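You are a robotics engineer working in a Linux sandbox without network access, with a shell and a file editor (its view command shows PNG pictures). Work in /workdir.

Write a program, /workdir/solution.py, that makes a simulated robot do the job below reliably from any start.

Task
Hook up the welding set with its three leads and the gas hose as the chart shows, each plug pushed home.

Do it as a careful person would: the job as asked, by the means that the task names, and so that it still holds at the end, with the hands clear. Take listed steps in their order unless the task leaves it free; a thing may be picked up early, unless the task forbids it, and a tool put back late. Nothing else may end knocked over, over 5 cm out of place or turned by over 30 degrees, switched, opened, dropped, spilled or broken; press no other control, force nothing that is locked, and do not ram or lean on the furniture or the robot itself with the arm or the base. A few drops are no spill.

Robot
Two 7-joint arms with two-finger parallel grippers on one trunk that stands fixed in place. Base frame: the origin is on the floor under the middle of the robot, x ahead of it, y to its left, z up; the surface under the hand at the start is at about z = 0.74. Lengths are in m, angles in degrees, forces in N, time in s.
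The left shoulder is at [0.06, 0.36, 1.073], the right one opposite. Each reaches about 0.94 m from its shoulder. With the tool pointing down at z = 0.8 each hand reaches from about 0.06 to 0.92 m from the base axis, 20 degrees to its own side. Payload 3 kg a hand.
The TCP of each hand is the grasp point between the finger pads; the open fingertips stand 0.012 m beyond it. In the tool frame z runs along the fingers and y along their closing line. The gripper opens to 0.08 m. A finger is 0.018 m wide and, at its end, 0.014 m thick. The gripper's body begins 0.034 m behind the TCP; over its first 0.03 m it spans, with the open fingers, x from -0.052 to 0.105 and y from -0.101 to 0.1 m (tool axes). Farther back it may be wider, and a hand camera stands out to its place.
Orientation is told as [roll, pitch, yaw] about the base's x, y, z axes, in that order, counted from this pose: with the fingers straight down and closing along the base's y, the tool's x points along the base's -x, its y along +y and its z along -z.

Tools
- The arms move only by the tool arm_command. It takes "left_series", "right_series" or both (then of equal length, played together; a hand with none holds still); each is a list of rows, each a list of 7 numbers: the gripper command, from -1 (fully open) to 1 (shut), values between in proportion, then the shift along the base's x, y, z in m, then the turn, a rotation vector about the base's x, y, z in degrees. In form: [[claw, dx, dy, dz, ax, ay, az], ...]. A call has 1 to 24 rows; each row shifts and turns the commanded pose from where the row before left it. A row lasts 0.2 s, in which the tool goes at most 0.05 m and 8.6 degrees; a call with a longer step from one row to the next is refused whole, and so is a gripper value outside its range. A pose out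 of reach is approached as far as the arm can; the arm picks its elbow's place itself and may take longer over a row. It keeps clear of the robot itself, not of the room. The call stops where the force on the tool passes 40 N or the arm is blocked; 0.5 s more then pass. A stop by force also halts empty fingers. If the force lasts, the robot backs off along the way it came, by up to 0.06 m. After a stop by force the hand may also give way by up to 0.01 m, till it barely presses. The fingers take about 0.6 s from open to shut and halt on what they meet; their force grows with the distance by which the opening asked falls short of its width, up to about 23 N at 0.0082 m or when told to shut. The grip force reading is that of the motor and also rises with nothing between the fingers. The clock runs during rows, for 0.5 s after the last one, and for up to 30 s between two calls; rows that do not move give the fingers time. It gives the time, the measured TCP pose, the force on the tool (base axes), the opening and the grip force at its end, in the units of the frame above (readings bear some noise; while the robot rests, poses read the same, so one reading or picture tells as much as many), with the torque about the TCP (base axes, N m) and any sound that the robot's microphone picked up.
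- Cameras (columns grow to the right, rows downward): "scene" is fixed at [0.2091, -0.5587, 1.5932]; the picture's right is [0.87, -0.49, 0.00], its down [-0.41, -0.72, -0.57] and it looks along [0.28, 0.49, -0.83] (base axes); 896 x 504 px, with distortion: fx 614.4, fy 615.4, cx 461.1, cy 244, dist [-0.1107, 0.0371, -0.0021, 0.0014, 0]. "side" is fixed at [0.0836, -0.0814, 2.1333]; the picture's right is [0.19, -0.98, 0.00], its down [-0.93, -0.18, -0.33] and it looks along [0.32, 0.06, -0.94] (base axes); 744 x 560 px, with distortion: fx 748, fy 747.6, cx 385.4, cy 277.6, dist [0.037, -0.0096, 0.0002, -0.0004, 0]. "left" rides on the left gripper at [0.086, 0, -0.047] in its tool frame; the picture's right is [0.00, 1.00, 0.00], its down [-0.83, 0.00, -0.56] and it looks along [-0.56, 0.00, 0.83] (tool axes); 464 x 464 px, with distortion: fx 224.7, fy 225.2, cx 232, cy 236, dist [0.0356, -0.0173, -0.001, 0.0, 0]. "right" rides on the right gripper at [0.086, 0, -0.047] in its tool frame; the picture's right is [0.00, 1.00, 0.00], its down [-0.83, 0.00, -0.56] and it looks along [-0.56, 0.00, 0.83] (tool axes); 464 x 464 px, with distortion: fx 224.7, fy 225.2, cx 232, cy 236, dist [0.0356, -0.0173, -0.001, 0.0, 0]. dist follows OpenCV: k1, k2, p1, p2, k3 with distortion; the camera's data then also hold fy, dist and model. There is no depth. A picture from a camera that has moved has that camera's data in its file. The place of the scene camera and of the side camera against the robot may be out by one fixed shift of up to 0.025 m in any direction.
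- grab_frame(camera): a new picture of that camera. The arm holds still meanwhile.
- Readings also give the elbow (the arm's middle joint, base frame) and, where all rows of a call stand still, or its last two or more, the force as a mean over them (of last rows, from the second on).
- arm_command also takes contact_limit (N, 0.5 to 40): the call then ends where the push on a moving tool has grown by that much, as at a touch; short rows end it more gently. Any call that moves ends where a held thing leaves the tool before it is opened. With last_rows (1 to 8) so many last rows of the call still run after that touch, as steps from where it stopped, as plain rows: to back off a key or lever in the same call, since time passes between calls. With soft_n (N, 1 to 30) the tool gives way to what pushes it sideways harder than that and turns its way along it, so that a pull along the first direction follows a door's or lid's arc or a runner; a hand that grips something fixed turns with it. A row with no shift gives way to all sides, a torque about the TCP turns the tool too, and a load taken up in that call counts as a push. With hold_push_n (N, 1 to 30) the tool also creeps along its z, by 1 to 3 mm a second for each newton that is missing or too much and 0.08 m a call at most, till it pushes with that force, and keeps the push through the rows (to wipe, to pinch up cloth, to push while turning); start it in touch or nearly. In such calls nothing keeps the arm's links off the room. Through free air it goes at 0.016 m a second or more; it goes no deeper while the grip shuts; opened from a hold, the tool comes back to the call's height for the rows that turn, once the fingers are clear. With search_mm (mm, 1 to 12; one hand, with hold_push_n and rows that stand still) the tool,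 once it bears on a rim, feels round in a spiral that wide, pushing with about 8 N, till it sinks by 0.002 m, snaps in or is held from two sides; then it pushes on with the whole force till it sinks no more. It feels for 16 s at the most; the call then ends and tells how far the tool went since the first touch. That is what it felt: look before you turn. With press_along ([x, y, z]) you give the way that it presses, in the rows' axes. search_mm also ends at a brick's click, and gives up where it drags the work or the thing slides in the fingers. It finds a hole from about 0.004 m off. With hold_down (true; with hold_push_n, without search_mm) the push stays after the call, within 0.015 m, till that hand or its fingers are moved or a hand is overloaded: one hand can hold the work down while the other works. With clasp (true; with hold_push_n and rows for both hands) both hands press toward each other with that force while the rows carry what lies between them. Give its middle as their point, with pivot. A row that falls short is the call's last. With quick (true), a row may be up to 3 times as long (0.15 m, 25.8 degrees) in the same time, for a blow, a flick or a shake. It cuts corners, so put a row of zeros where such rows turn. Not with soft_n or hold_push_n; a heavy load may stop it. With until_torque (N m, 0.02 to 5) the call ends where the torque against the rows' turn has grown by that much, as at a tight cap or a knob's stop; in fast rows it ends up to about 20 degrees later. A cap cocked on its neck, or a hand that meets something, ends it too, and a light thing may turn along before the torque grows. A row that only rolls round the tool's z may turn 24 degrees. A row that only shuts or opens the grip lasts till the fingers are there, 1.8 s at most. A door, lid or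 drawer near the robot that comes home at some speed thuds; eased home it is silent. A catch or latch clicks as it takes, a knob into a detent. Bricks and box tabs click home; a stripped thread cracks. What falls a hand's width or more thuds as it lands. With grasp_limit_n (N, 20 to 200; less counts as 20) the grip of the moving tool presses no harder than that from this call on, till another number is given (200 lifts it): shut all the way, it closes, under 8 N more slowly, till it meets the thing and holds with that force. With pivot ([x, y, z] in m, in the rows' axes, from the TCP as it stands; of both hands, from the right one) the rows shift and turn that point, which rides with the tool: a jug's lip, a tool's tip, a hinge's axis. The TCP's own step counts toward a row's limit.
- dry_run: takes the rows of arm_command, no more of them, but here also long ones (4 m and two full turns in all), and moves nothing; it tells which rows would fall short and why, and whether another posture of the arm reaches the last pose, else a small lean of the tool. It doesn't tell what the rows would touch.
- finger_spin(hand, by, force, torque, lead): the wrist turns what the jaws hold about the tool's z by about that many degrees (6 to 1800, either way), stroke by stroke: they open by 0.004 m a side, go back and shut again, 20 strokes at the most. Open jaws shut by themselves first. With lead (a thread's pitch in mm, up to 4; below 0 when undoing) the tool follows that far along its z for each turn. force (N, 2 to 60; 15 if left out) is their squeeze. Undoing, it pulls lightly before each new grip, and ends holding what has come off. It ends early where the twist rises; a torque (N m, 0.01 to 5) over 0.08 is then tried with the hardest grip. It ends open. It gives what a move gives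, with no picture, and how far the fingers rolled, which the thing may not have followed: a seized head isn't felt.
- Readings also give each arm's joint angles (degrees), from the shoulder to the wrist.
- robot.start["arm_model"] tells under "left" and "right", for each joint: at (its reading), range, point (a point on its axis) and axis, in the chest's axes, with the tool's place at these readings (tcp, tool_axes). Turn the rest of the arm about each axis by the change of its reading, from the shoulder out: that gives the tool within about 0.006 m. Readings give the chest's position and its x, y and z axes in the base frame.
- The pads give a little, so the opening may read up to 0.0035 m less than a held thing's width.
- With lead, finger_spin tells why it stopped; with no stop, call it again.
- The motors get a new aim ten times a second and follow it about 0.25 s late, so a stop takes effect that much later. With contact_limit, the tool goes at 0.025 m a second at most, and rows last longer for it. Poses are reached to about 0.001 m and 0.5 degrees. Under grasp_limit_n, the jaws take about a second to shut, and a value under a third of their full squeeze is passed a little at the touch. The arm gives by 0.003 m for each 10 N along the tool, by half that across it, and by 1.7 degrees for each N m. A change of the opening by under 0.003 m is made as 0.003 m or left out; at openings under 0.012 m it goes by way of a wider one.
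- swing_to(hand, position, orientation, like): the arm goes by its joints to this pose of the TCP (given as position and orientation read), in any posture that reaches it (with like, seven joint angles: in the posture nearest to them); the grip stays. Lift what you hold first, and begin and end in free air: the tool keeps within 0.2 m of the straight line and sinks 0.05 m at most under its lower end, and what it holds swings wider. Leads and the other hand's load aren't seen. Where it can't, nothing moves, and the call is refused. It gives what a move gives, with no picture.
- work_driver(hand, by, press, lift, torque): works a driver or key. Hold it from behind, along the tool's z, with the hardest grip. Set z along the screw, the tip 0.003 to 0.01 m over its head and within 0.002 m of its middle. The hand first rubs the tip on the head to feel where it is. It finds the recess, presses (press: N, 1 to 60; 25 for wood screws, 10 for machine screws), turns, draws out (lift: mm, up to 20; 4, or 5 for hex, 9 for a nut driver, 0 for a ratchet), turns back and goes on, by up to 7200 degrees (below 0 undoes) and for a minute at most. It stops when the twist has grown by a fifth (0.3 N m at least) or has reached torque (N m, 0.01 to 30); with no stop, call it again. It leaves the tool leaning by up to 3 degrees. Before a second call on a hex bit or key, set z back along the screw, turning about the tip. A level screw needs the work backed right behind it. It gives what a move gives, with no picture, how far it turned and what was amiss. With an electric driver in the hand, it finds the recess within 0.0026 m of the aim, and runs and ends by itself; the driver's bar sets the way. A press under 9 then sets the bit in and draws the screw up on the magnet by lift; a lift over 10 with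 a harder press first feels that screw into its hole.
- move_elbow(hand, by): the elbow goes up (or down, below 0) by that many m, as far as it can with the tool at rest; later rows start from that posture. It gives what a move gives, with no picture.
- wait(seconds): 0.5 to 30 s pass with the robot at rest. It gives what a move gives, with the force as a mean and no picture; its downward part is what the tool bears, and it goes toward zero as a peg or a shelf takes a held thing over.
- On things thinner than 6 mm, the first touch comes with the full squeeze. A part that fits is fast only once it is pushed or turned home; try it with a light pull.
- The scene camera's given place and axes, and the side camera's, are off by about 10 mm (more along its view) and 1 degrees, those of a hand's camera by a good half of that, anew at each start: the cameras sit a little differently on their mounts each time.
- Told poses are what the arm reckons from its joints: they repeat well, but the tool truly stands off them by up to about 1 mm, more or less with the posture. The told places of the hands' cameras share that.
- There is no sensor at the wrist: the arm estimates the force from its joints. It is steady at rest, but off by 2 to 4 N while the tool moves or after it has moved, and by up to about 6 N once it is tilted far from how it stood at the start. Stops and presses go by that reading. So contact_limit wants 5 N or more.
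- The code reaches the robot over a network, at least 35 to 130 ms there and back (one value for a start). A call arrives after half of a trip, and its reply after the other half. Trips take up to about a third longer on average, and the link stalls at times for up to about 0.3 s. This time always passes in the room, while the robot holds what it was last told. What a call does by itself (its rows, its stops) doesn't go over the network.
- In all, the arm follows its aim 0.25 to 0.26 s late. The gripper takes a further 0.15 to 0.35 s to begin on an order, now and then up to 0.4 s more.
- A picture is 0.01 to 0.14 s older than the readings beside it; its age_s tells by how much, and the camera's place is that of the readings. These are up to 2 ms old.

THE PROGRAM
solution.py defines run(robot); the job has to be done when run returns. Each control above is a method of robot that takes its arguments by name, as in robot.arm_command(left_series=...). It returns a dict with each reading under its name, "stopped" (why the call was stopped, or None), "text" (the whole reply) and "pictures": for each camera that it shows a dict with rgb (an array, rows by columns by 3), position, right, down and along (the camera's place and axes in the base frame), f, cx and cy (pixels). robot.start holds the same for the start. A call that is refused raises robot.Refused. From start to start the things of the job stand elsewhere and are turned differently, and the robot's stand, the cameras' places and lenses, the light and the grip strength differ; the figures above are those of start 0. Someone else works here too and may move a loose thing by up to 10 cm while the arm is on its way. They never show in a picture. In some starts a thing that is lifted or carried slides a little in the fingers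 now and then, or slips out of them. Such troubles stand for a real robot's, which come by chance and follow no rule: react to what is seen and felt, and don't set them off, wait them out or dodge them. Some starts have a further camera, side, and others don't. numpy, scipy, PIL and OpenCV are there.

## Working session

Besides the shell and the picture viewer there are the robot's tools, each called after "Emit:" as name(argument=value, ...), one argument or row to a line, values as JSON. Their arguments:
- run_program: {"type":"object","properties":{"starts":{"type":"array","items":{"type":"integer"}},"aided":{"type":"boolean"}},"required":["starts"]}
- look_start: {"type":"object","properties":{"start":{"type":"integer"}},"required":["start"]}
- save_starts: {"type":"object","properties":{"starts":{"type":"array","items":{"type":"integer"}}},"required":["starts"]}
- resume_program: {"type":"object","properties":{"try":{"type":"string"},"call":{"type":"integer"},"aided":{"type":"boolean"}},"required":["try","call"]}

Start 0 reads:
time_s: 0.0
left_position: [0.5217, 0.2355, 1.1108]
left_orientation: [0.0, 0.0, 0.0]
left_ft_force: [0.0, 0.0, 0.0]
left_ft_torque: [0.0, 0.0, 0.0]
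left_opening: 0.0799
left_finger_force: 0.0
left_joint angles: [7.8, -13.7, 6.8, 127.7, 1.8, 65.9, 13.7]
left_elbow: [0.064, 0.3499, 1.3989]
right_position: [0.5958, -0.2833, 1.1326]
right_orientation: [0.0, 0.0, 0.1]
right_ft_force: [0.0, 0.0, 0.0]
right_ft_torque: [0.0, 0.0, 0.0]
right_opening: 0.0799
right_finger_force: 0.1
right_joint angles: [4.9, -3.3, 3.2, 113.2, 0.2, 70.1, 7.9]
right_elbow: [0.1231, -0.3502, 1.3932]
chest position: [0.0001, -0.0, 1.0731]
chest axes: [[1.0, 0.0, 0.0], [0.0, 1.0, 0.0], [0.0, 0.0, 1.0]]
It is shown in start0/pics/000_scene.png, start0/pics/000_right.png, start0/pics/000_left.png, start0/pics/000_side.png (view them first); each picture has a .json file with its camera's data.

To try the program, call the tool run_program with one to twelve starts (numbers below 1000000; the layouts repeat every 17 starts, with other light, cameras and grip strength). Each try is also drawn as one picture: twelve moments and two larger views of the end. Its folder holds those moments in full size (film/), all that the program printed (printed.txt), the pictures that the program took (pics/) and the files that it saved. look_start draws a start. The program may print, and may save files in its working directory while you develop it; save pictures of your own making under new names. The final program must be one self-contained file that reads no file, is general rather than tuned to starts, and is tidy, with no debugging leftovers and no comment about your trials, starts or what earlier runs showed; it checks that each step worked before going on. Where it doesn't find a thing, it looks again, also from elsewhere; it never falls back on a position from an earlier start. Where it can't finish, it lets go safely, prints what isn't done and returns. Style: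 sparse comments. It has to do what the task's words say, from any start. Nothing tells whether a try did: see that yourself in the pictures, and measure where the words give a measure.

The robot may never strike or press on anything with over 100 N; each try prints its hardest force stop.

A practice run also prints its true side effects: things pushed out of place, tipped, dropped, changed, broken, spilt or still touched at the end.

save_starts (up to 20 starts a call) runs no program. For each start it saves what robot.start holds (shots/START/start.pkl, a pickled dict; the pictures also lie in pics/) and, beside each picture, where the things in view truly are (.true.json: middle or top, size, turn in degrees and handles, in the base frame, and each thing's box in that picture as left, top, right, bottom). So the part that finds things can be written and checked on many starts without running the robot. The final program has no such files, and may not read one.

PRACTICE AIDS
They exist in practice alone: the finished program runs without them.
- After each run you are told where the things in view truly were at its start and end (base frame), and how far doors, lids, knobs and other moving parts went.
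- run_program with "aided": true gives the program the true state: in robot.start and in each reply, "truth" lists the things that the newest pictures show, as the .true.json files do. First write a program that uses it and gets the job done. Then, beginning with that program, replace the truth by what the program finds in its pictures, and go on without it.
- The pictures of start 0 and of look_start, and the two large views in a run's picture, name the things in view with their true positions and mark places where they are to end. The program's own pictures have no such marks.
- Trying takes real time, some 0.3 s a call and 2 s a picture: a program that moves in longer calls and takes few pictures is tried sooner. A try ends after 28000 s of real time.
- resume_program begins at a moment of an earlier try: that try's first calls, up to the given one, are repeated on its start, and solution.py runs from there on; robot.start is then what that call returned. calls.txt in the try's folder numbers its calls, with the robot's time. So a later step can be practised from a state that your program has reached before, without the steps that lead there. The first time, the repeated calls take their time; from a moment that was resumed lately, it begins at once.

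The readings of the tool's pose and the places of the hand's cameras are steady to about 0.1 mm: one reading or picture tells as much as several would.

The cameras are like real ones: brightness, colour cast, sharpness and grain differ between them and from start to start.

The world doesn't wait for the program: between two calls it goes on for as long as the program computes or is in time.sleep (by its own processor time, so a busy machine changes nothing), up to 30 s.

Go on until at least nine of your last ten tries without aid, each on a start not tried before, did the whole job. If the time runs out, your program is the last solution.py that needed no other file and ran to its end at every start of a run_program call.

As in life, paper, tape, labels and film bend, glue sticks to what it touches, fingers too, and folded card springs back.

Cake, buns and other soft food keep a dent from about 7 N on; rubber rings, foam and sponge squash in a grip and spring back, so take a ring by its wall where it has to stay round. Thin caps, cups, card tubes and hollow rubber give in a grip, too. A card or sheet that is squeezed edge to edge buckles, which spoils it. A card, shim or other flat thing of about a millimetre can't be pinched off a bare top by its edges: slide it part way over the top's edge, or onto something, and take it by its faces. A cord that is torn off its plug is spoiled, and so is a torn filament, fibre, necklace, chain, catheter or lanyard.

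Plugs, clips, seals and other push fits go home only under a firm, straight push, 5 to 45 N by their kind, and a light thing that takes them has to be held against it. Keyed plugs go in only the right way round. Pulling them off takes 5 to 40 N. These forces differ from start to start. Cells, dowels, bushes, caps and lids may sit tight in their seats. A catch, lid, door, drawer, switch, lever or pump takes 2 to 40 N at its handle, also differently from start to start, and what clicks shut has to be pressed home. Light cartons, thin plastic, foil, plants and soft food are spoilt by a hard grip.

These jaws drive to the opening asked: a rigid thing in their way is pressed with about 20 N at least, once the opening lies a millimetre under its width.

```bash
cd /workdir; ls -laR . | head -50; cat start0/pics/*.json | head -150; nproc; free -g; python3 -c "import cv2, scipy, numpy, sys; print(cv2.__version__, scipy.__version__, numpy.__version__, sys.version)"
```

```text
.:
total 16
drwxr-xr-x  4 agent agent 4096 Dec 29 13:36 .
drwxr-xr-x 22 root  root  4096 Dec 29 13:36 ..
drwxr-xr-x  2 agent agent 4096 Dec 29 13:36 pics
drwxr-xr-x  3 agent agent 4096 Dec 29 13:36 start0

./pics:
total 8
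drwxr-xr-x 2 agent agent 4096 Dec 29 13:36 .
drwxr-xr-x 4 agent agent 4096 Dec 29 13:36 ..

./start0:
total 12
drwxr-xr-x 3 agent agent 4096 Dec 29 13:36 .
drwxr-xr-x 4 agent agent 4096 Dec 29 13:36 ..
drwxr-xr-x 2 agent agent 4096 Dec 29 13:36 pics

./start0/pics:
total 1864
drwxr-xr-x 2 agent agent   4096 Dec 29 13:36 .
drwxr-xr-x 3 agent agent   4096 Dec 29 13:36 ..
-rw-r--r-- 1 agent agent    265 Jan  1  1970 000_left.json
-rw-r--r-- 1 agent agent 305691 Jan  1  1970 000_left.png
-rw-r--r-- 1 agent agent    268 Jan  1  1970 000_right.json
-rw-r--r-- 1 agent agent 269735 Jan  1  1970 000_right.png
-rw-r--r-- 1 agent agent    278 Jan  1  1970 000_scene.json
-rw-r--r-- 1 agent agent 637521 Jan  1  1970 000_scene.png
-rw-r--r-- 1 agent agent    276 Jan  1  1970 000_side.json
-rw-r--r-- 1 agent agent 664850 Jan  1  1970 000_side.png
{"position": [0.4363, 0.2345, 1.1594], "right": [0.0, 1.0, -0.001], "down": [0.8278, 0.0005, 0.561], "along": [0.561, -0.0008, -0.8278], "f": 224.7, "cx": 232.0, "cy": 236.0, "fy": 225.2, "dist": [0.0356, -0.0173, -0.001, 0.0, 0], "model": "radial", "age_s": 0.044}{"position": [0.5094, -0.282, 1.1809], "right": [-0.001, 1.0, -0.001], "down": [0.8278, 0.0014, 0.561], "along": [0.561, -0.0003, -0.8278], "f": 224.7, "cx": 232.0, "cy": 236.0, "fy": 225.2, "dist": [0.0356, -0.0173, -0.001, 0.0, 0], "model": "radial", "age_s": 0.042}{"position": [0.2091, -0.5587, 1.5932], "right": [0.8698, -0.4934, 0.0], "down": [-0.4071, -0.7176, -0.5651], "along": [0.2788, 0.4915, -0.8251], "f": 614.4, "cx": 461.1, "cy": 244.0, "fy": 615.4, "dist": [-0.1107, 0.0371, -0.0021, 0.0014, 0], "model": "radial", "age_s": 0.047}{"position": [0.0836, -0.0814, 2.1333], "right": [0.1888, -0.982, 0.0], "down": [-0.9274, -0.1783, -0.3287], "along": [0.3228, 0.0621, -0.9444], "f":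 748.0, "cx": 385.4, "cy": 277.6, "fy": 747.6, "dist": [0.037, -0.0096, 0.0002, -0.0004, 0], "model": "radial", "age_s": 0.103}2
               total        used        free      shared  buff/cache   available
Mem:               3           0           3           0           0           3
Swap:              0           0           0
4.12.0 1.16.1 2.3.5 3.13.15 (main, Aug  5 2026, 12:25:43) [GCC 15.3.0]
```

View /workdir/start0/pics/000_scene.png

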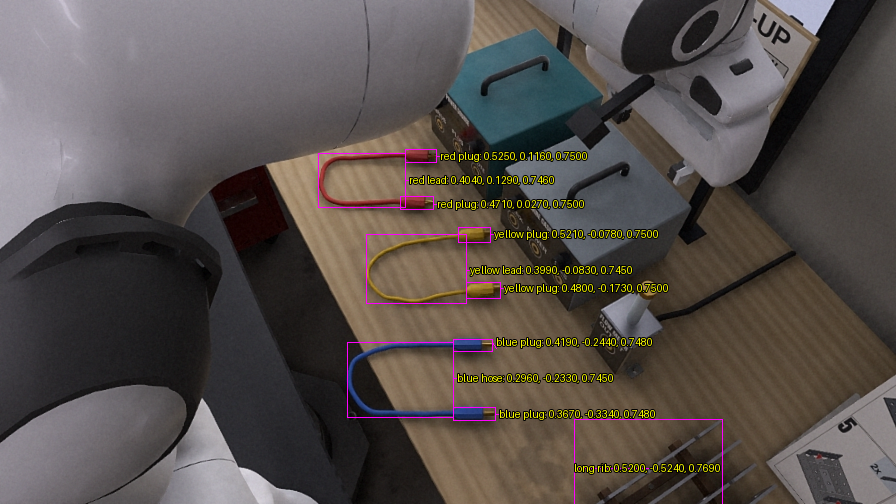

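View /workdir/start0/pics/000_right.png

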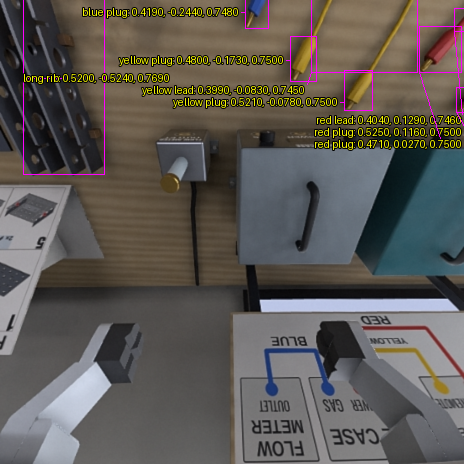

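View /workdir/start0/pics/000_left.png

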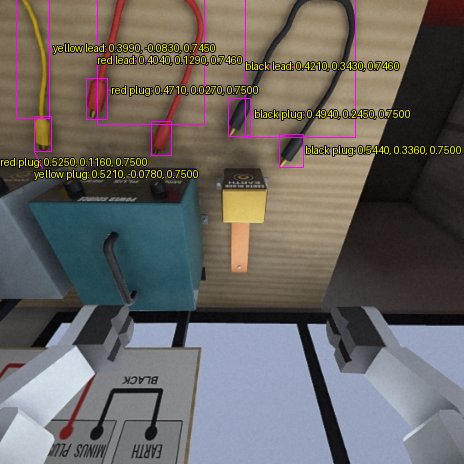

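View /workdir/start0/pics/000_side.png

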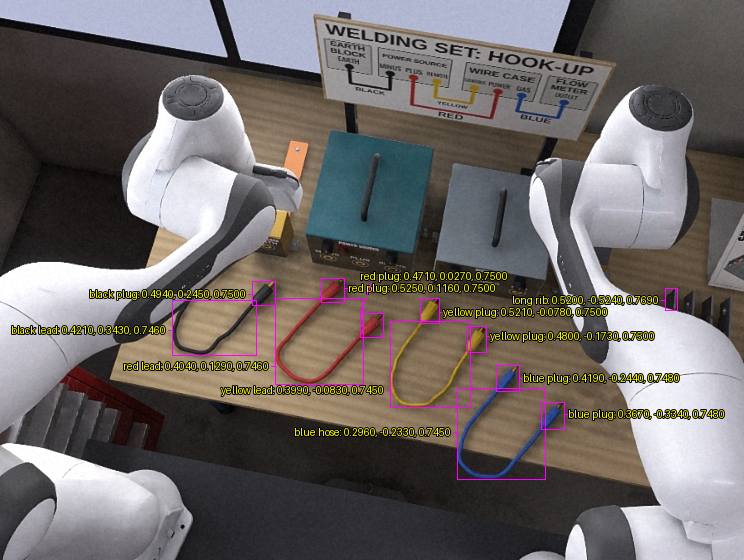

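Emit:
save_starts(
  starts=[0,1,2,3,4,5,6,7,8,9,10,11,12,13,14,15,16],
)

```text
shots/0: start.pkl, pics/000_scene.true.json, pics/000_right.true.json, pics/000_left.true.json, pics/000_side.true.json
shots/1: start.pkl, pics/000_scene.true.json, pics/000_right.true.json, pics/000_left.true.json, pics/000_side.true.json
shots/2: start.pkl, pics/000_scene.true.json, pics/000_right.true.json, pics/000_left.true.json, pics/000_side.true.json
shots/3: start.pkl, pics/000_scene.true.json, pics/000_right.true.json, pics/000_left.true.json, pics/000_side.true.json
shots/4: start.pkl, pics/000_scene.true.json, pics/000_right.true.json, pics/000_left.true.json, pics/000_side.true.json
shots/5: start.pkl, pics/000_scene.true.json, pics/000_right.true.json, pics/000_left.true.json, pics/000_side.true.json
shots/6: start.pkl, pics/000_scene.true.json, pics/000_right.true.json, pics/000_left.true.json, pics/000_side.true.json
shots/7: start.pkl, pics/000_scene.true.json, pics/000_right.true.json, pics/000_left.true.json, pics/000_side.true.json
shots/8: start.pkl, pics/000_scene.true.json, pics/000_right.true.json, pics/000_left.true.json, pics/000_side.true.json
shots/9: start.pkl, pics/000_scene.true.json, pics/000_right.true.json, pics/000_left.true.json, pics/000_side.true.json
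shots/10: start.pkl, pics/000_scene.true.json, pics/000_right.true.json, pics/000_left.true.json, pics/000_side.true.json
shots/11: start.pkl, pics/000_scene.true.json, pics/000_right.true.json, pics/000_left.true.json, pics/000_side.true.json
shots/12: start.pkl, pics/000_scene.true.json, pics/000_right.true.json, pics/000_left.true.json, pics/000_side.true.json
shots/13: start.pkl, pics/000_scene.true.json, pics/000_right.true.json, pics/000_left.true.json, pics/000_side.true.json
shots/14: start.pkl, pics/000_scene.true.json, pics/000_right.true.json, pics/000_left.true.json, pics/000_side.true.json
shots/15: start.pkl, pics/000_scene.true.json, pics/000_right.true.json, pics/000_left.true.json, pics/000_side.true.json
shots/16: start.pkl, pics/000_scene.true.json, pics/000_right.true.json, pics/000_left.true.json, pics/000_side.true.json
```

```bash
cd /workdir; ls shots/0 shots/0/pics; cat shots/0/pics/000_side.true.json; echo; cat shots/0/pics/000_left.true.json; python3 -c "
import pickle
d=pickle.load(open('shots/0/start.pkl','rb'))
for k,v in d.items():
    if k=='pictures':
        for c,p in v.items(): print(c,{a:(b if a!='rgb' else b.shape) for a,b in p.items()})
    else: print(k,v)
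"
```

```text
shots/0:
pics
start.pkl

shots/0/pics:
000_left.json
000_left.png
000_left.true.json
000_right.json
000_right.png
000_right.true.json
000_scene.json
000_scene.png
000_scene.true.json
000_side.json
000_side.png
000_side.true.json
{"time_s": 0.0, "things": [{"name": "black lead", "centre": [0.421, 0.343, 0.746], "corners": [[0.357, 0.332, 0.744], [0.47, 0.258, 0.75], [0.52, 0.349, 0.75], [0.389, 0.397, 0.744]], "top_z": 0.751, "box": [172, 300, 256, 355]}, {"name": "black plug", "centre": [0.544, 0.336, 0.75], "size": [0.02, 0.02, 0.056], "yaw": -119.0, "tilt": 90, "foot_top_z": [0.74, 0.76]}, {"name": "black plug", "centre": [0.494, 0.245, 0.75], "size": [0.02, 0.02, 0.056], "yaw": -119.0, "tilt": 90, "foot_top_z": [0.74, 0.76], "box": [252, 281, 275, 305]}, {"name": "red lead", "centre": [0.404, 0.129, 0.746], "corners": [[0.341, 0.121, 0.744], [0.448, 0.041, 0.75], [0.502, 0.13, 0.75], [0.381, 0.193, 0.744]], "top_z": 0.751, "box": [275, 298, 363, 384]}, {"name": "red plug", "centre": [0.525, 0.116, 0.75], "size": [0.02, 0.02, 0.056], "yaw": -121.0, "tilt": 90, "foot_top_z": [0.74, 0.76], "box": [321, 278, 344, 302]}, {"name": "red plug", "centre": [0.471, 0.027, 0.75], "size": [0.02, 0.02, 0.056], "yaw": -121.0, "tilt": 90, "foot_top_z": [0.74, 0.76], "box": [360, 313, 383, 337]}, {"name": "yellow lead", "centre": [0.399, -0.083, 0.745], "corners": [[0.34, -0.1, 0.743], [0.457, -0.164, 0.75], [0.497, -0.068, 0.75], [0.357, -0.036, 0.743]], "top_z": 0.75, "box": [390, 321, 470, 407]}, {"name": "yellow plug", "centre": [0.521, -0.078, 0.75], "size": [0.019, 0.019, 0.053], "yaw": -113.0, "tilt": 90, "foot_top_z": [0.74, 0.759], "box": [420, 298, 439, 323]}, {"name": "yellow plug", "centre": [0.48, -0.173, 0.75], "size": [0.019, 0.019, 0.053], "yaw": -113.0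, "tilt": 90, "foot_top_z": [0.74, 0.759], "box": [467, 326, 486, 352]}, {"name": "blue hose", "centre": [0.296, -0.233, 0.745], "corners": [[0.237, -0.245, 0.743], [0.343, -0.32, 0.748], [0.395, -0.23, 0.748], [0.259, -0.177, 0.743]], "top_z": 0.749, "box": [457, 388, 545, 479]}, {"name": "blue plug", "centre": [0.419, -0.244, 0.748], "size": [0.017, 0.017, 0.058], "yaw": -120.0, "tilt": 90, "foot_top_z": [0.74, 0.757], "box": [496, 365, 519, 391]}, {"name": "blue plug", "centre": [0.367, -0.334, 0.748], "size": [0.017, 0.017, 0.058], "yaw": -120.0, "tilt": 90, "foot_top_z": [0.74, 0.757], "box": [541, 402, 564, 429]}, {"name": "long rib", "centre": [0.52, -0.524, 0.769], "size": [0.235, 0.004, 0.05], "yaw": 0.0, "tilt": 0, "foot_top_z": [0.744, 0.794], "box": [665, 288, 677, 310]}]}
{"time_s": 0.0, "things": [{"name": "black lead", "centre": [0.421, 0.343, 0.746], "corners": [[0.357, 0.332, 0.744], [0.47, 0.258, 0.75], [0.52, 0.349, 0.75], [0.389, 0.397, 0.744]], "top_z": 0.751, "box": [245, -7, 355, 137]}, {"name": "black plug", "centre": [0.544, 0.336, 0.75], "size": [0.02, 0.02, 0.056], "yaw": -119.0, "tilt": 90, "foot_top_z": [0.74, 0.76], "box": [279, 134, 303, 167]}, {"name": "black plug", "centre": [0.494, 0.245, 0.75], "size": [0.02, 0.02, 0.056], "yaw": -119.0, "tilt": 90, "foot_top_z": [0.74, 0.76], "box": [228, 98, 250, 136]}, {"name": "red lead", "centre": [0.404, 0.129, 0.746], "corners": [[0.341, 0.121, 0.744], [0.448, 0.041, 0.75], [0.502, 0.13, 0.75], [0.381, 0.193, 0.744]], "top_z": 0.751, "box": [97, -7, 204, 124]}, {"name": "red plug", "centre": [0.525, 0.116, 0.75], "size": [0.02, 0.02, 0.056], "yaw": -121.0, "tilt": 90, "foot_top_z": [0.74, 0.76], "box": [151, 121, 171, 155]}, {"name": "red plug", "centre": [0.471, 0.027, 0.75], "size": [0.02, 0.02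, 0.056], "yaw": -121.0, "tilt": 90, "foot_top_z": [0.74, 0.76], "box": [86, 78, 107, 119]}, {"name": "yellow lead", "centre": [0.399, -0.083, 0.745], "corners": [[0.34, -0.1, 0.743], [0.457, -0.164, 0.75], [0.497, -0.068, 0.75], [0.357, -0.036, 0.743]], "top_z": 0.75, "box": [16, -5, 49, 118]}, {"name": "yellow plug", "centre": [0.521, -0.078, 0.75], "size": [0.019, 0.019, 0.053], "yaw": -113.0, "tilt": 90, "foot_top_z": [0.74, 0.759], "box": [34, 116, 51, 151]}, {"name": "yellow plug", "centre": [0.48, -0.173, 0.75], "size": [0.019, 0.019, 0.053], "yaw": -113.0, "tilt": 90, "foot_top_z": [0.74, 0.759]}, {"name": "blue hose", "centre": [0.296, -0.233, 0.745], "corners": [[0.237, -0.245, 0.743], [0.343, -0.32, 0.748], [0.395, -0.23, 0.748], [0.259, -0.177, 0.743]], "top_z": 0.749}, {"name": "blue plug", "centre": [0.419, -0.244, 0.748], "size": [0.017, 0.017, 0.058], "yaw": -120.0, "tilt": 90, "foot_top_z": [0.74, 0.757]}, {"name": "blue plug", "centre": [0.367, -0.334, 0.748], "size": [0.017, 0.017, 0.058], "yaw": -120.0, "tilt": 90, "foot_top_z": [0.74, 0.757]}, {"name": "long rib", "centre": [0.52, -0.524, 0.769], "size": [0.235, 0.004, 0.05], "yaw": 0.0, "tilt": 0, "foot_top_z": [0.744, 0.794]}]}stopped None
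text time_s: 0.0
left_position: [0.5217, 0.2355, 1.1108]
left_orientation: [0.0, 0.0, 0.0]
left_ft_force: [0.0, 0.0, 0.0]
left_ft_torque: [0.0, 0.0, 0.0]
left_opening: 0.0799
left_finger_force: 0.0
left_joint angles: [7.8, -13.7, 6.8, 127.7, 1.8, 65.9, 13.7]
left_elbow: [0.064, 0.3499, 1.3989]
right_position: [0.5958, -0.2833, 1.1326]
right_orientation: [0.0, 0.0, 0.1]
right_ft_force: [0.0, 0.0, 0.0]
right_ft_torque: [0.0, 0.0, 0.0]
right_opening: 0.0799
right_finger_force: 0.1
right_joint angles: [4.9, -3.3, 3.2, 113.2, 0.2, 70.1, 7.9]
right_elbow: [0.1231, -0.3502, 1.3932]
chest position: [0.0001, -0.0, 1.0731]
chest axes: [[1.0, 0.0, 0.0], [0.0, 1.0, 0.0], [0.0, 0.0, 1.0]]
time_s 0.0
left_position [0.5217, 0.2355, 1.1108]
left_orientation [0.0, 0.0, 0.0]
left_ft_force [0.0, 0.0, 0.0]
left_ft_torque [0.0, 0.0, 0.0]
left_opening 0.0799
left_finger_force 0.0
left_joint angles [7.8, -13.7, 6.8, 127.7, 1.8, 65.9, 13.7]
left_elbow [0.064, 0.3499, 1.3989]
right_position [0.5958, -0.2833, 1.1326]
right_orientation [0.0, 0.0, 0.1]
right_ft_force [0.0, 0.0, 0.0]
right_ft_torque [0.0, 0.0, 0.0]
right_opening 0.0799
right_finger_force 0.1
right_joint angles [4.9, -3.3, 3.2, 113.2, 0.2, 70.1, 7.9]
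right_elbow [0.1231, -0.3502, 1.3932]
chest position [0.0001, -0.0, 1.0731]
chest axes [[1.0, 0.0, 0.0], [0.0, 1.0, 0.0], [0.0, 0.0, 1.0]]
scene {'position': array([ 0.2091, -0.5587,  1.5932]), 'right': array([ 0.8698, -0.4934,  0.    ]), 'down': array([-0.4071, -0.7176, -0.5651]), 'along': array([ 0.2788,  0.4915, -0.8251]), 'f': 614.4, 'cx': 461.1, 'cy': 244.0, 'fy': 615.4, 'dist': array([-0.1107,  0.0371, -0.0021,  0.0014,  0.    ]), 'model': 'radial', 'age_s': 0.047, 'rgb': (504, 896, 3)}
right {'position': array([ 0.5094, -0.282 ,  1.1809]), 'right': array([-0.001,  1.   , -0.001]), 'down': array([0.8278, 0.0014, 0.561 ]), 'along': array([ 5.610e-01, -3.000e-04, -8.278e-01]), 'f': 224.7, 'cx': 232.0, 'cy': 236.0, 'fy': 225.2, 'dist': array([ 0.0356, -0.0173, -0.001 ,  0.    ,  0.    ]), 'model': 'radial', 'age_s': 0.042, 'rgb': (464, 464, 3)}
left {'position': array([0.4363, 0.2345, 1.1594]), 'right': array([ 0.   ,  1.   , -0.001]), 'down': array([8.278e-01, 5.000e-04, 5.610e-01]), 'along': array([ 5.610e-01, -8.000e-04, -8.278e-01]), 'f': 224.7, 'cx': 232.0, 'cy': 236.0, 'fy': 225.2, 'dist': array([ 0.0356, -0.0173, -0.001 ,  0.    ,  0.    ]), 'model': 'radial', 'age_s': 0.044, 'rgb': (464, 464, 3)}
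side {'position': array([ 0.0836, -0.0814,  2.1333]), 'right': array([ 0.1888, -0.982 ,  0.    ]), 'down': array([-0.9274, -0.1783, -0.3287]), 'along': array([ 0.3228,  0.0621, -0.9444]), 'f': 748.0, 'cx': 385.4, 'cy': 277.6, 'fy': 747.6, 'dist': array([ 0.037 , -0.0096,  0.0002, -0.0004,  0.    ]), 'model': 'radial', 'age_s': 0.103, 'rgb': (560, 744, 3)}
arm_model {'left': {'at': [7.75, -13.67, 6.83, 127.7, 1.76, 65.87, 13.66], 'range': [[-164.0, 164.0], [-99.0, 99.0], [-164.0, 164.0], [6.0, 174.0], [-164.0, 164.0], [-33.0, 179.0], [-209.0, 119.0]], 'point': [[0.06, 0.36, 0.0], [0.06, 0.36, 0.0], [-0.014, 0.3701, 0.3071], [0.0636, 0.3496, 0.3264], [0.4363, 0.2564, 0.2448], [0.4363, 0.2564, 0.2448], [0.5218, 0.2356, 0.1378]], 'axis': [[0.0, 0.0, -1.0], [0.1349, 0.9909, 0.0], [0.2341, -0.0319, -0.9717], [0.2484, 0.9682, 0.0281], [-0.8869, 0.2157, 0.4086], [0.2363, 0.9717, 0.0001], [-0.0002, 0.0, 1.0]], 'slides': [False, False, False, False, False, False, False], 'tcp': [0.5218, 0.2356, 0.0378], 'tool_axes': [[-1.0, 0.0002, -0.0002], [0.0002, 1.0, 0.0], [0.0002, 0.0, -1.0]]}, 'right': {'at': [4.9, -3.32, 3.16, 113.24, 0.19, 70.07, 7.93], 'range': [[-164.0, 164.0], [-99.0, 99.0], [-164.0, 164.0], [6.0, 174.0], [-164.0, 164.0], [-33.0, 179.0], [-209.0, 119.0]], 'point': [[0.06, -0.36, 0.0], [0.06, -0.36, 0.0], [0.0418, -0.3616, 0.3155], [0.1233, -0.35, 0.3202], [0.5086, -0.2957, 0.2669], [0.5086, -0.2957, 0.2669], [0.5958, -0.2834, 0.1599]], 'axis': [[0.0, 0.0, 1.0], [-0.0854, 0.9963, 0.0], [-0.0576, -0.0049, 0.9983], [-0.1401, 0.9901, -0.0032], [0.931, 0.1307, -0.3408], [-0.139, 0.9903, 0.0], [0.0, 0.0, -1.0]], 'slides': [False, False, False, False, False, False, False], 'tcp': [0.5958, -0.2834, 0.0599], 'tool_axes': [[-1.0, -0.001, 0.0], [-0.001, 1.0, 0.0], [0.0, 0.0, -1.0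]]}}
```

```bash
cd /workdir; mkdir -p v; python3 -c "
import pickle, numpy as np, cv2
ims=[];ims2=[]
for s in range(17):
    d=pickle.load(open(f'shots/{s}/start.pkl','rb'))
    print(s, list(d['pictures']), d['left_position'], d['right_position'], d['left_orientation'], d['chest position'], [ (c,p['rgb'].shape, p['f']) for c,p in d['pictures'].items()])
    im=d['pictures']['side']['rgb'][:,:,::-1].copy(); cv2.putText(im,str(s),(10,30),0,1,(0,255,255),2); ims.append(cv2.resize(im,(744,560)))
    im=d['pictures']['scene']['rgb'][:,:,::-1].copy(); cv2.putText(im,str(s),(10,30),0,1,(0,255,255),2); ims2.append(cv2.resize(im,(896,504)))
for k in range(0,17,4):
    l=ims[k:k+4]
    while len(l)<4: l.append(np.zeros_like(ims[0]))
    cv2.imwrite(f'v/side{k}.png',np.vstack([np.hstack(l[:2]),np.hstack(l[2:])]))
    l=ims2[k:k+4]
    while len(l)<4: l.append(np.zeros_like(ims2[0]))
    cv2.imwrite(f'v/scene{k}.png',np.vstack([np.hstack(l[:2]),np.hstack(l[2:])]))
"
```

```text
0 ['scene', 'right', 'left', 'side'] [0.5217, 0.2355, 1.1108] [0.5958, -0.2833, 1.1326] [0.0, 0.0, 0.0] [0.0001, -0.0, 1.0731] [('scene', (504, 896, 3), 614.4), ('right', (464, 464, 3), 224.7), ('left', (464, 464, 3), 224.7), ('side', (560, 744, 3), 748.0)]
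1 ['scene', 'right', 'left', 'side'] [0.5671, 0.3006, 1.2031] [0.6721, -0.1904, 1.1904] [0.0, 0.1, 0.0] [-0.0001, -0.0001, 1.0731] [('scene', (504, 896, 3), 636.1), ('right', (464, 464, 3), 224.7), ('left', (464, 464, 3), 224.7), ('side', (560, 744, 3), 446.1)]
2 ['scene', 'right', 'left', 'side'] [0.5158, 0.1842, 1.1298] [0.6111, -0.2616, 1.1471] [0.0, 0.0, 0.0] [-0.0001, -0.0001, 1.073] [('scene', (504, 896, 3), 615.1), ('right', (464, 464, 3), 224.7), ('left', (464, 464, 3), 224.7), ('side', (560, 744, 3), 655.5)]
3 ['scene', 'right', 'left', 'side'] [0.5929, 0.299, 1.1628] [0.4917, -0.2172, 1.1491] [-0.1, 0.0, -0.1] [-0.0001, 0.0001, 1.0728] [('scene', (504, 896, 3), 636.1), ('right', (464, 464, 3), 224.7), ('left', (464, 464, 3), 224.7), ('side', (560, 744, 3), 654.3)]
4 ['scene', 'right', 'left', 'side'] [0.5847, 0.2218, 1.1405] [0.4623, -0.2417, 1.1502] [0.0, 0.0, 0.0] [-0.0001, -0.0001, 1.0729] [('scene', (504, 896, 3), 543.2), ('right', (464, 464, 3), 224.7), ('left', (464, 464, 3), 224.7), ('side', (560, 744, 3), 446.5)]
5 ['scene', 'right', 'left', 'side'] [0.5515, 0.4201, 1.1175] [0.5506, -0.1321, 1.1986] [0.1, -0.1, 0.0] [-0.0, 0.0001, 1.0731] [('scene', (504, 896, 3), 505.3), ('right', (464, 464, 3), 224.7), ('left', (464, 464, 3), 224.7), ('side', (560, 744, 3), 418.6)]
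6 ['scene', 'right', 'left', 'side'] [0.5961, 0.2887, 1.2011] [0.5237, -0.2145, 1.134] [-0.1, 0.0, -0.3] [0.0001, -0.0001, 1.073] [('scene', (504, 896, 3), 503.0), ('right', (464, 464, 3), 224.7), ('left', (464, 464, 3), 224.7), ('side', (560, 744, 3), 458.4)]
7 ['scene', 'right', 'left', 'side'] [0.4953, 0.1505, 1.1502] [0.46, -0.2611, 1.187] [0.0, 0.0, 0.0] [-0.0001, -0.0002, 1.073] [('scene', (504, 896, 3), 525.3), ('right', (464, 464, 3), 224.7), ('left', (464, 464, 3), 224.7), ('side', (560, 744, 3), 444.5)]
8 ['scene', 'right', 'left', 'side'] [0.5465, 0.2449, 1.1191] [0.5707, -0.2526, 1.1998] [0.0, 0.0, 0.0] [-0.0002, -0.0001, 1.073] [('scene', (504, 896, 3), 606.2), ('right', (464, 464, 3), 224.7), ('left', (464, 464, 3), 224.7), ('side', (560, 744, 3), 693.2)]
9 ['scene', 'right', 'left', 'side'] [0.4955, 0.182, 1.12] [0.572, -0.2287, 1.1662] [0.0, 0.0, 0.0] [0.0, 0.0001, 1.0732] [('scene', (504, 896, 3), 636.1), ('right', (464, 464, 3), 224.7), ('left', (464, 464, 3), 224.7), ('side', (560, 744, 3), 586.7)]
10 ['scene', 'right', 'left', 'side'] [0.4025, 0.3381, 1.2026] [0.485, -0.0138, 1.1671] [0.0, 0.0, 0.0] [-0.0, 0.0, 1.0729] [('scene', (504, 896, 3), 636.1), ('right', (464, 464, 3), 224.7), ('left', (464, 464, 3), 224.7), ('side', (560, 744, 3), 769.3)]
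11 ['scene', 'right', 'left', 'side'] [0.5118, 0.1485, 1.1576] [0.5136, -0.2229, 1.1503] [0.0, 0.0, 0.0] [0.0, 0.0, 1.0731] [('scene', (504, 896, 3), 508.6), ('right', (464, 464, 3), 224.7), ('left', (464, 464, 3), 224.7), ('side', (560, 744, 3), 452.9)]
12 ['scene', 'right', 'left', 'side'] [0.4386, 0.3415, 1.183] [0.4839, -0.0278, 1.1895] [0.0, 0.0, 0.1] [0.0001, -0.0002, 1.0732] [('scene', (504, 896, 3), 562.8), ('right', (464, 464, 3), 224.7), ('left', (464, 464, 3), 224.7), ('side', (560, 744, 3), 501.2)]
13 ['scene', 'right', 'left', 'side'] [0.4786, 0.3339, 1.1086] [0.5349, -0.0864, 1.1333] [0.0, 0.0, 0.0] [0.0001, 0.0001, 1.0728] [('scene', (504, 896, 3), 589.2), ('right', (464, 464, 3), 224.7), ('left', (464, 464, 3), 224.7), ('side', (560, 744, 3), 496.9)]
14 ['scene', 'right', 'left', 'side'] [0.4337, 0.3142, 1.1647] [0.6759, -0.1469, 1.1067] [0.0, -0.2, 0.0] [0.0002, 0.0001, 1.0731] [('scene', (504, 896, 3), 630.9), ('right', (464, 464, 3), 224.7), ('left', (464, 464, 3), 224.7), ('side', (560, 744, 3), 607.1)]
15 ['scene', 'right', 'left', 'side'] [0.6301, 0.2238, 1.133] [0.5799, -0.2469, 1.141] [0.0, 0.0, 0.0] [0.0, 0.0, 1.0728] [('scene', (504, 896, 3), 567.5), ('right', (464, 464, 3), 224.7), ('left', (464, 464, 3), 224.7), ('side', (560, 744, 3), 428.0)]
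16 ['scene', 'right', 'left', 'side'] [0.5506, 0.1662, 1.187] [0.5977, -0.3461, 1.1345] [0.0, 0.0, 0.0] [-0.0, -0.0, 1.0728] [('scene', (504, 896, 3), 553.0), ('right', (464, 464, 3), 224.7), ('left', (464, 464, 3), 224.7), ('side', (560, 744, 3), 657.9)]
```

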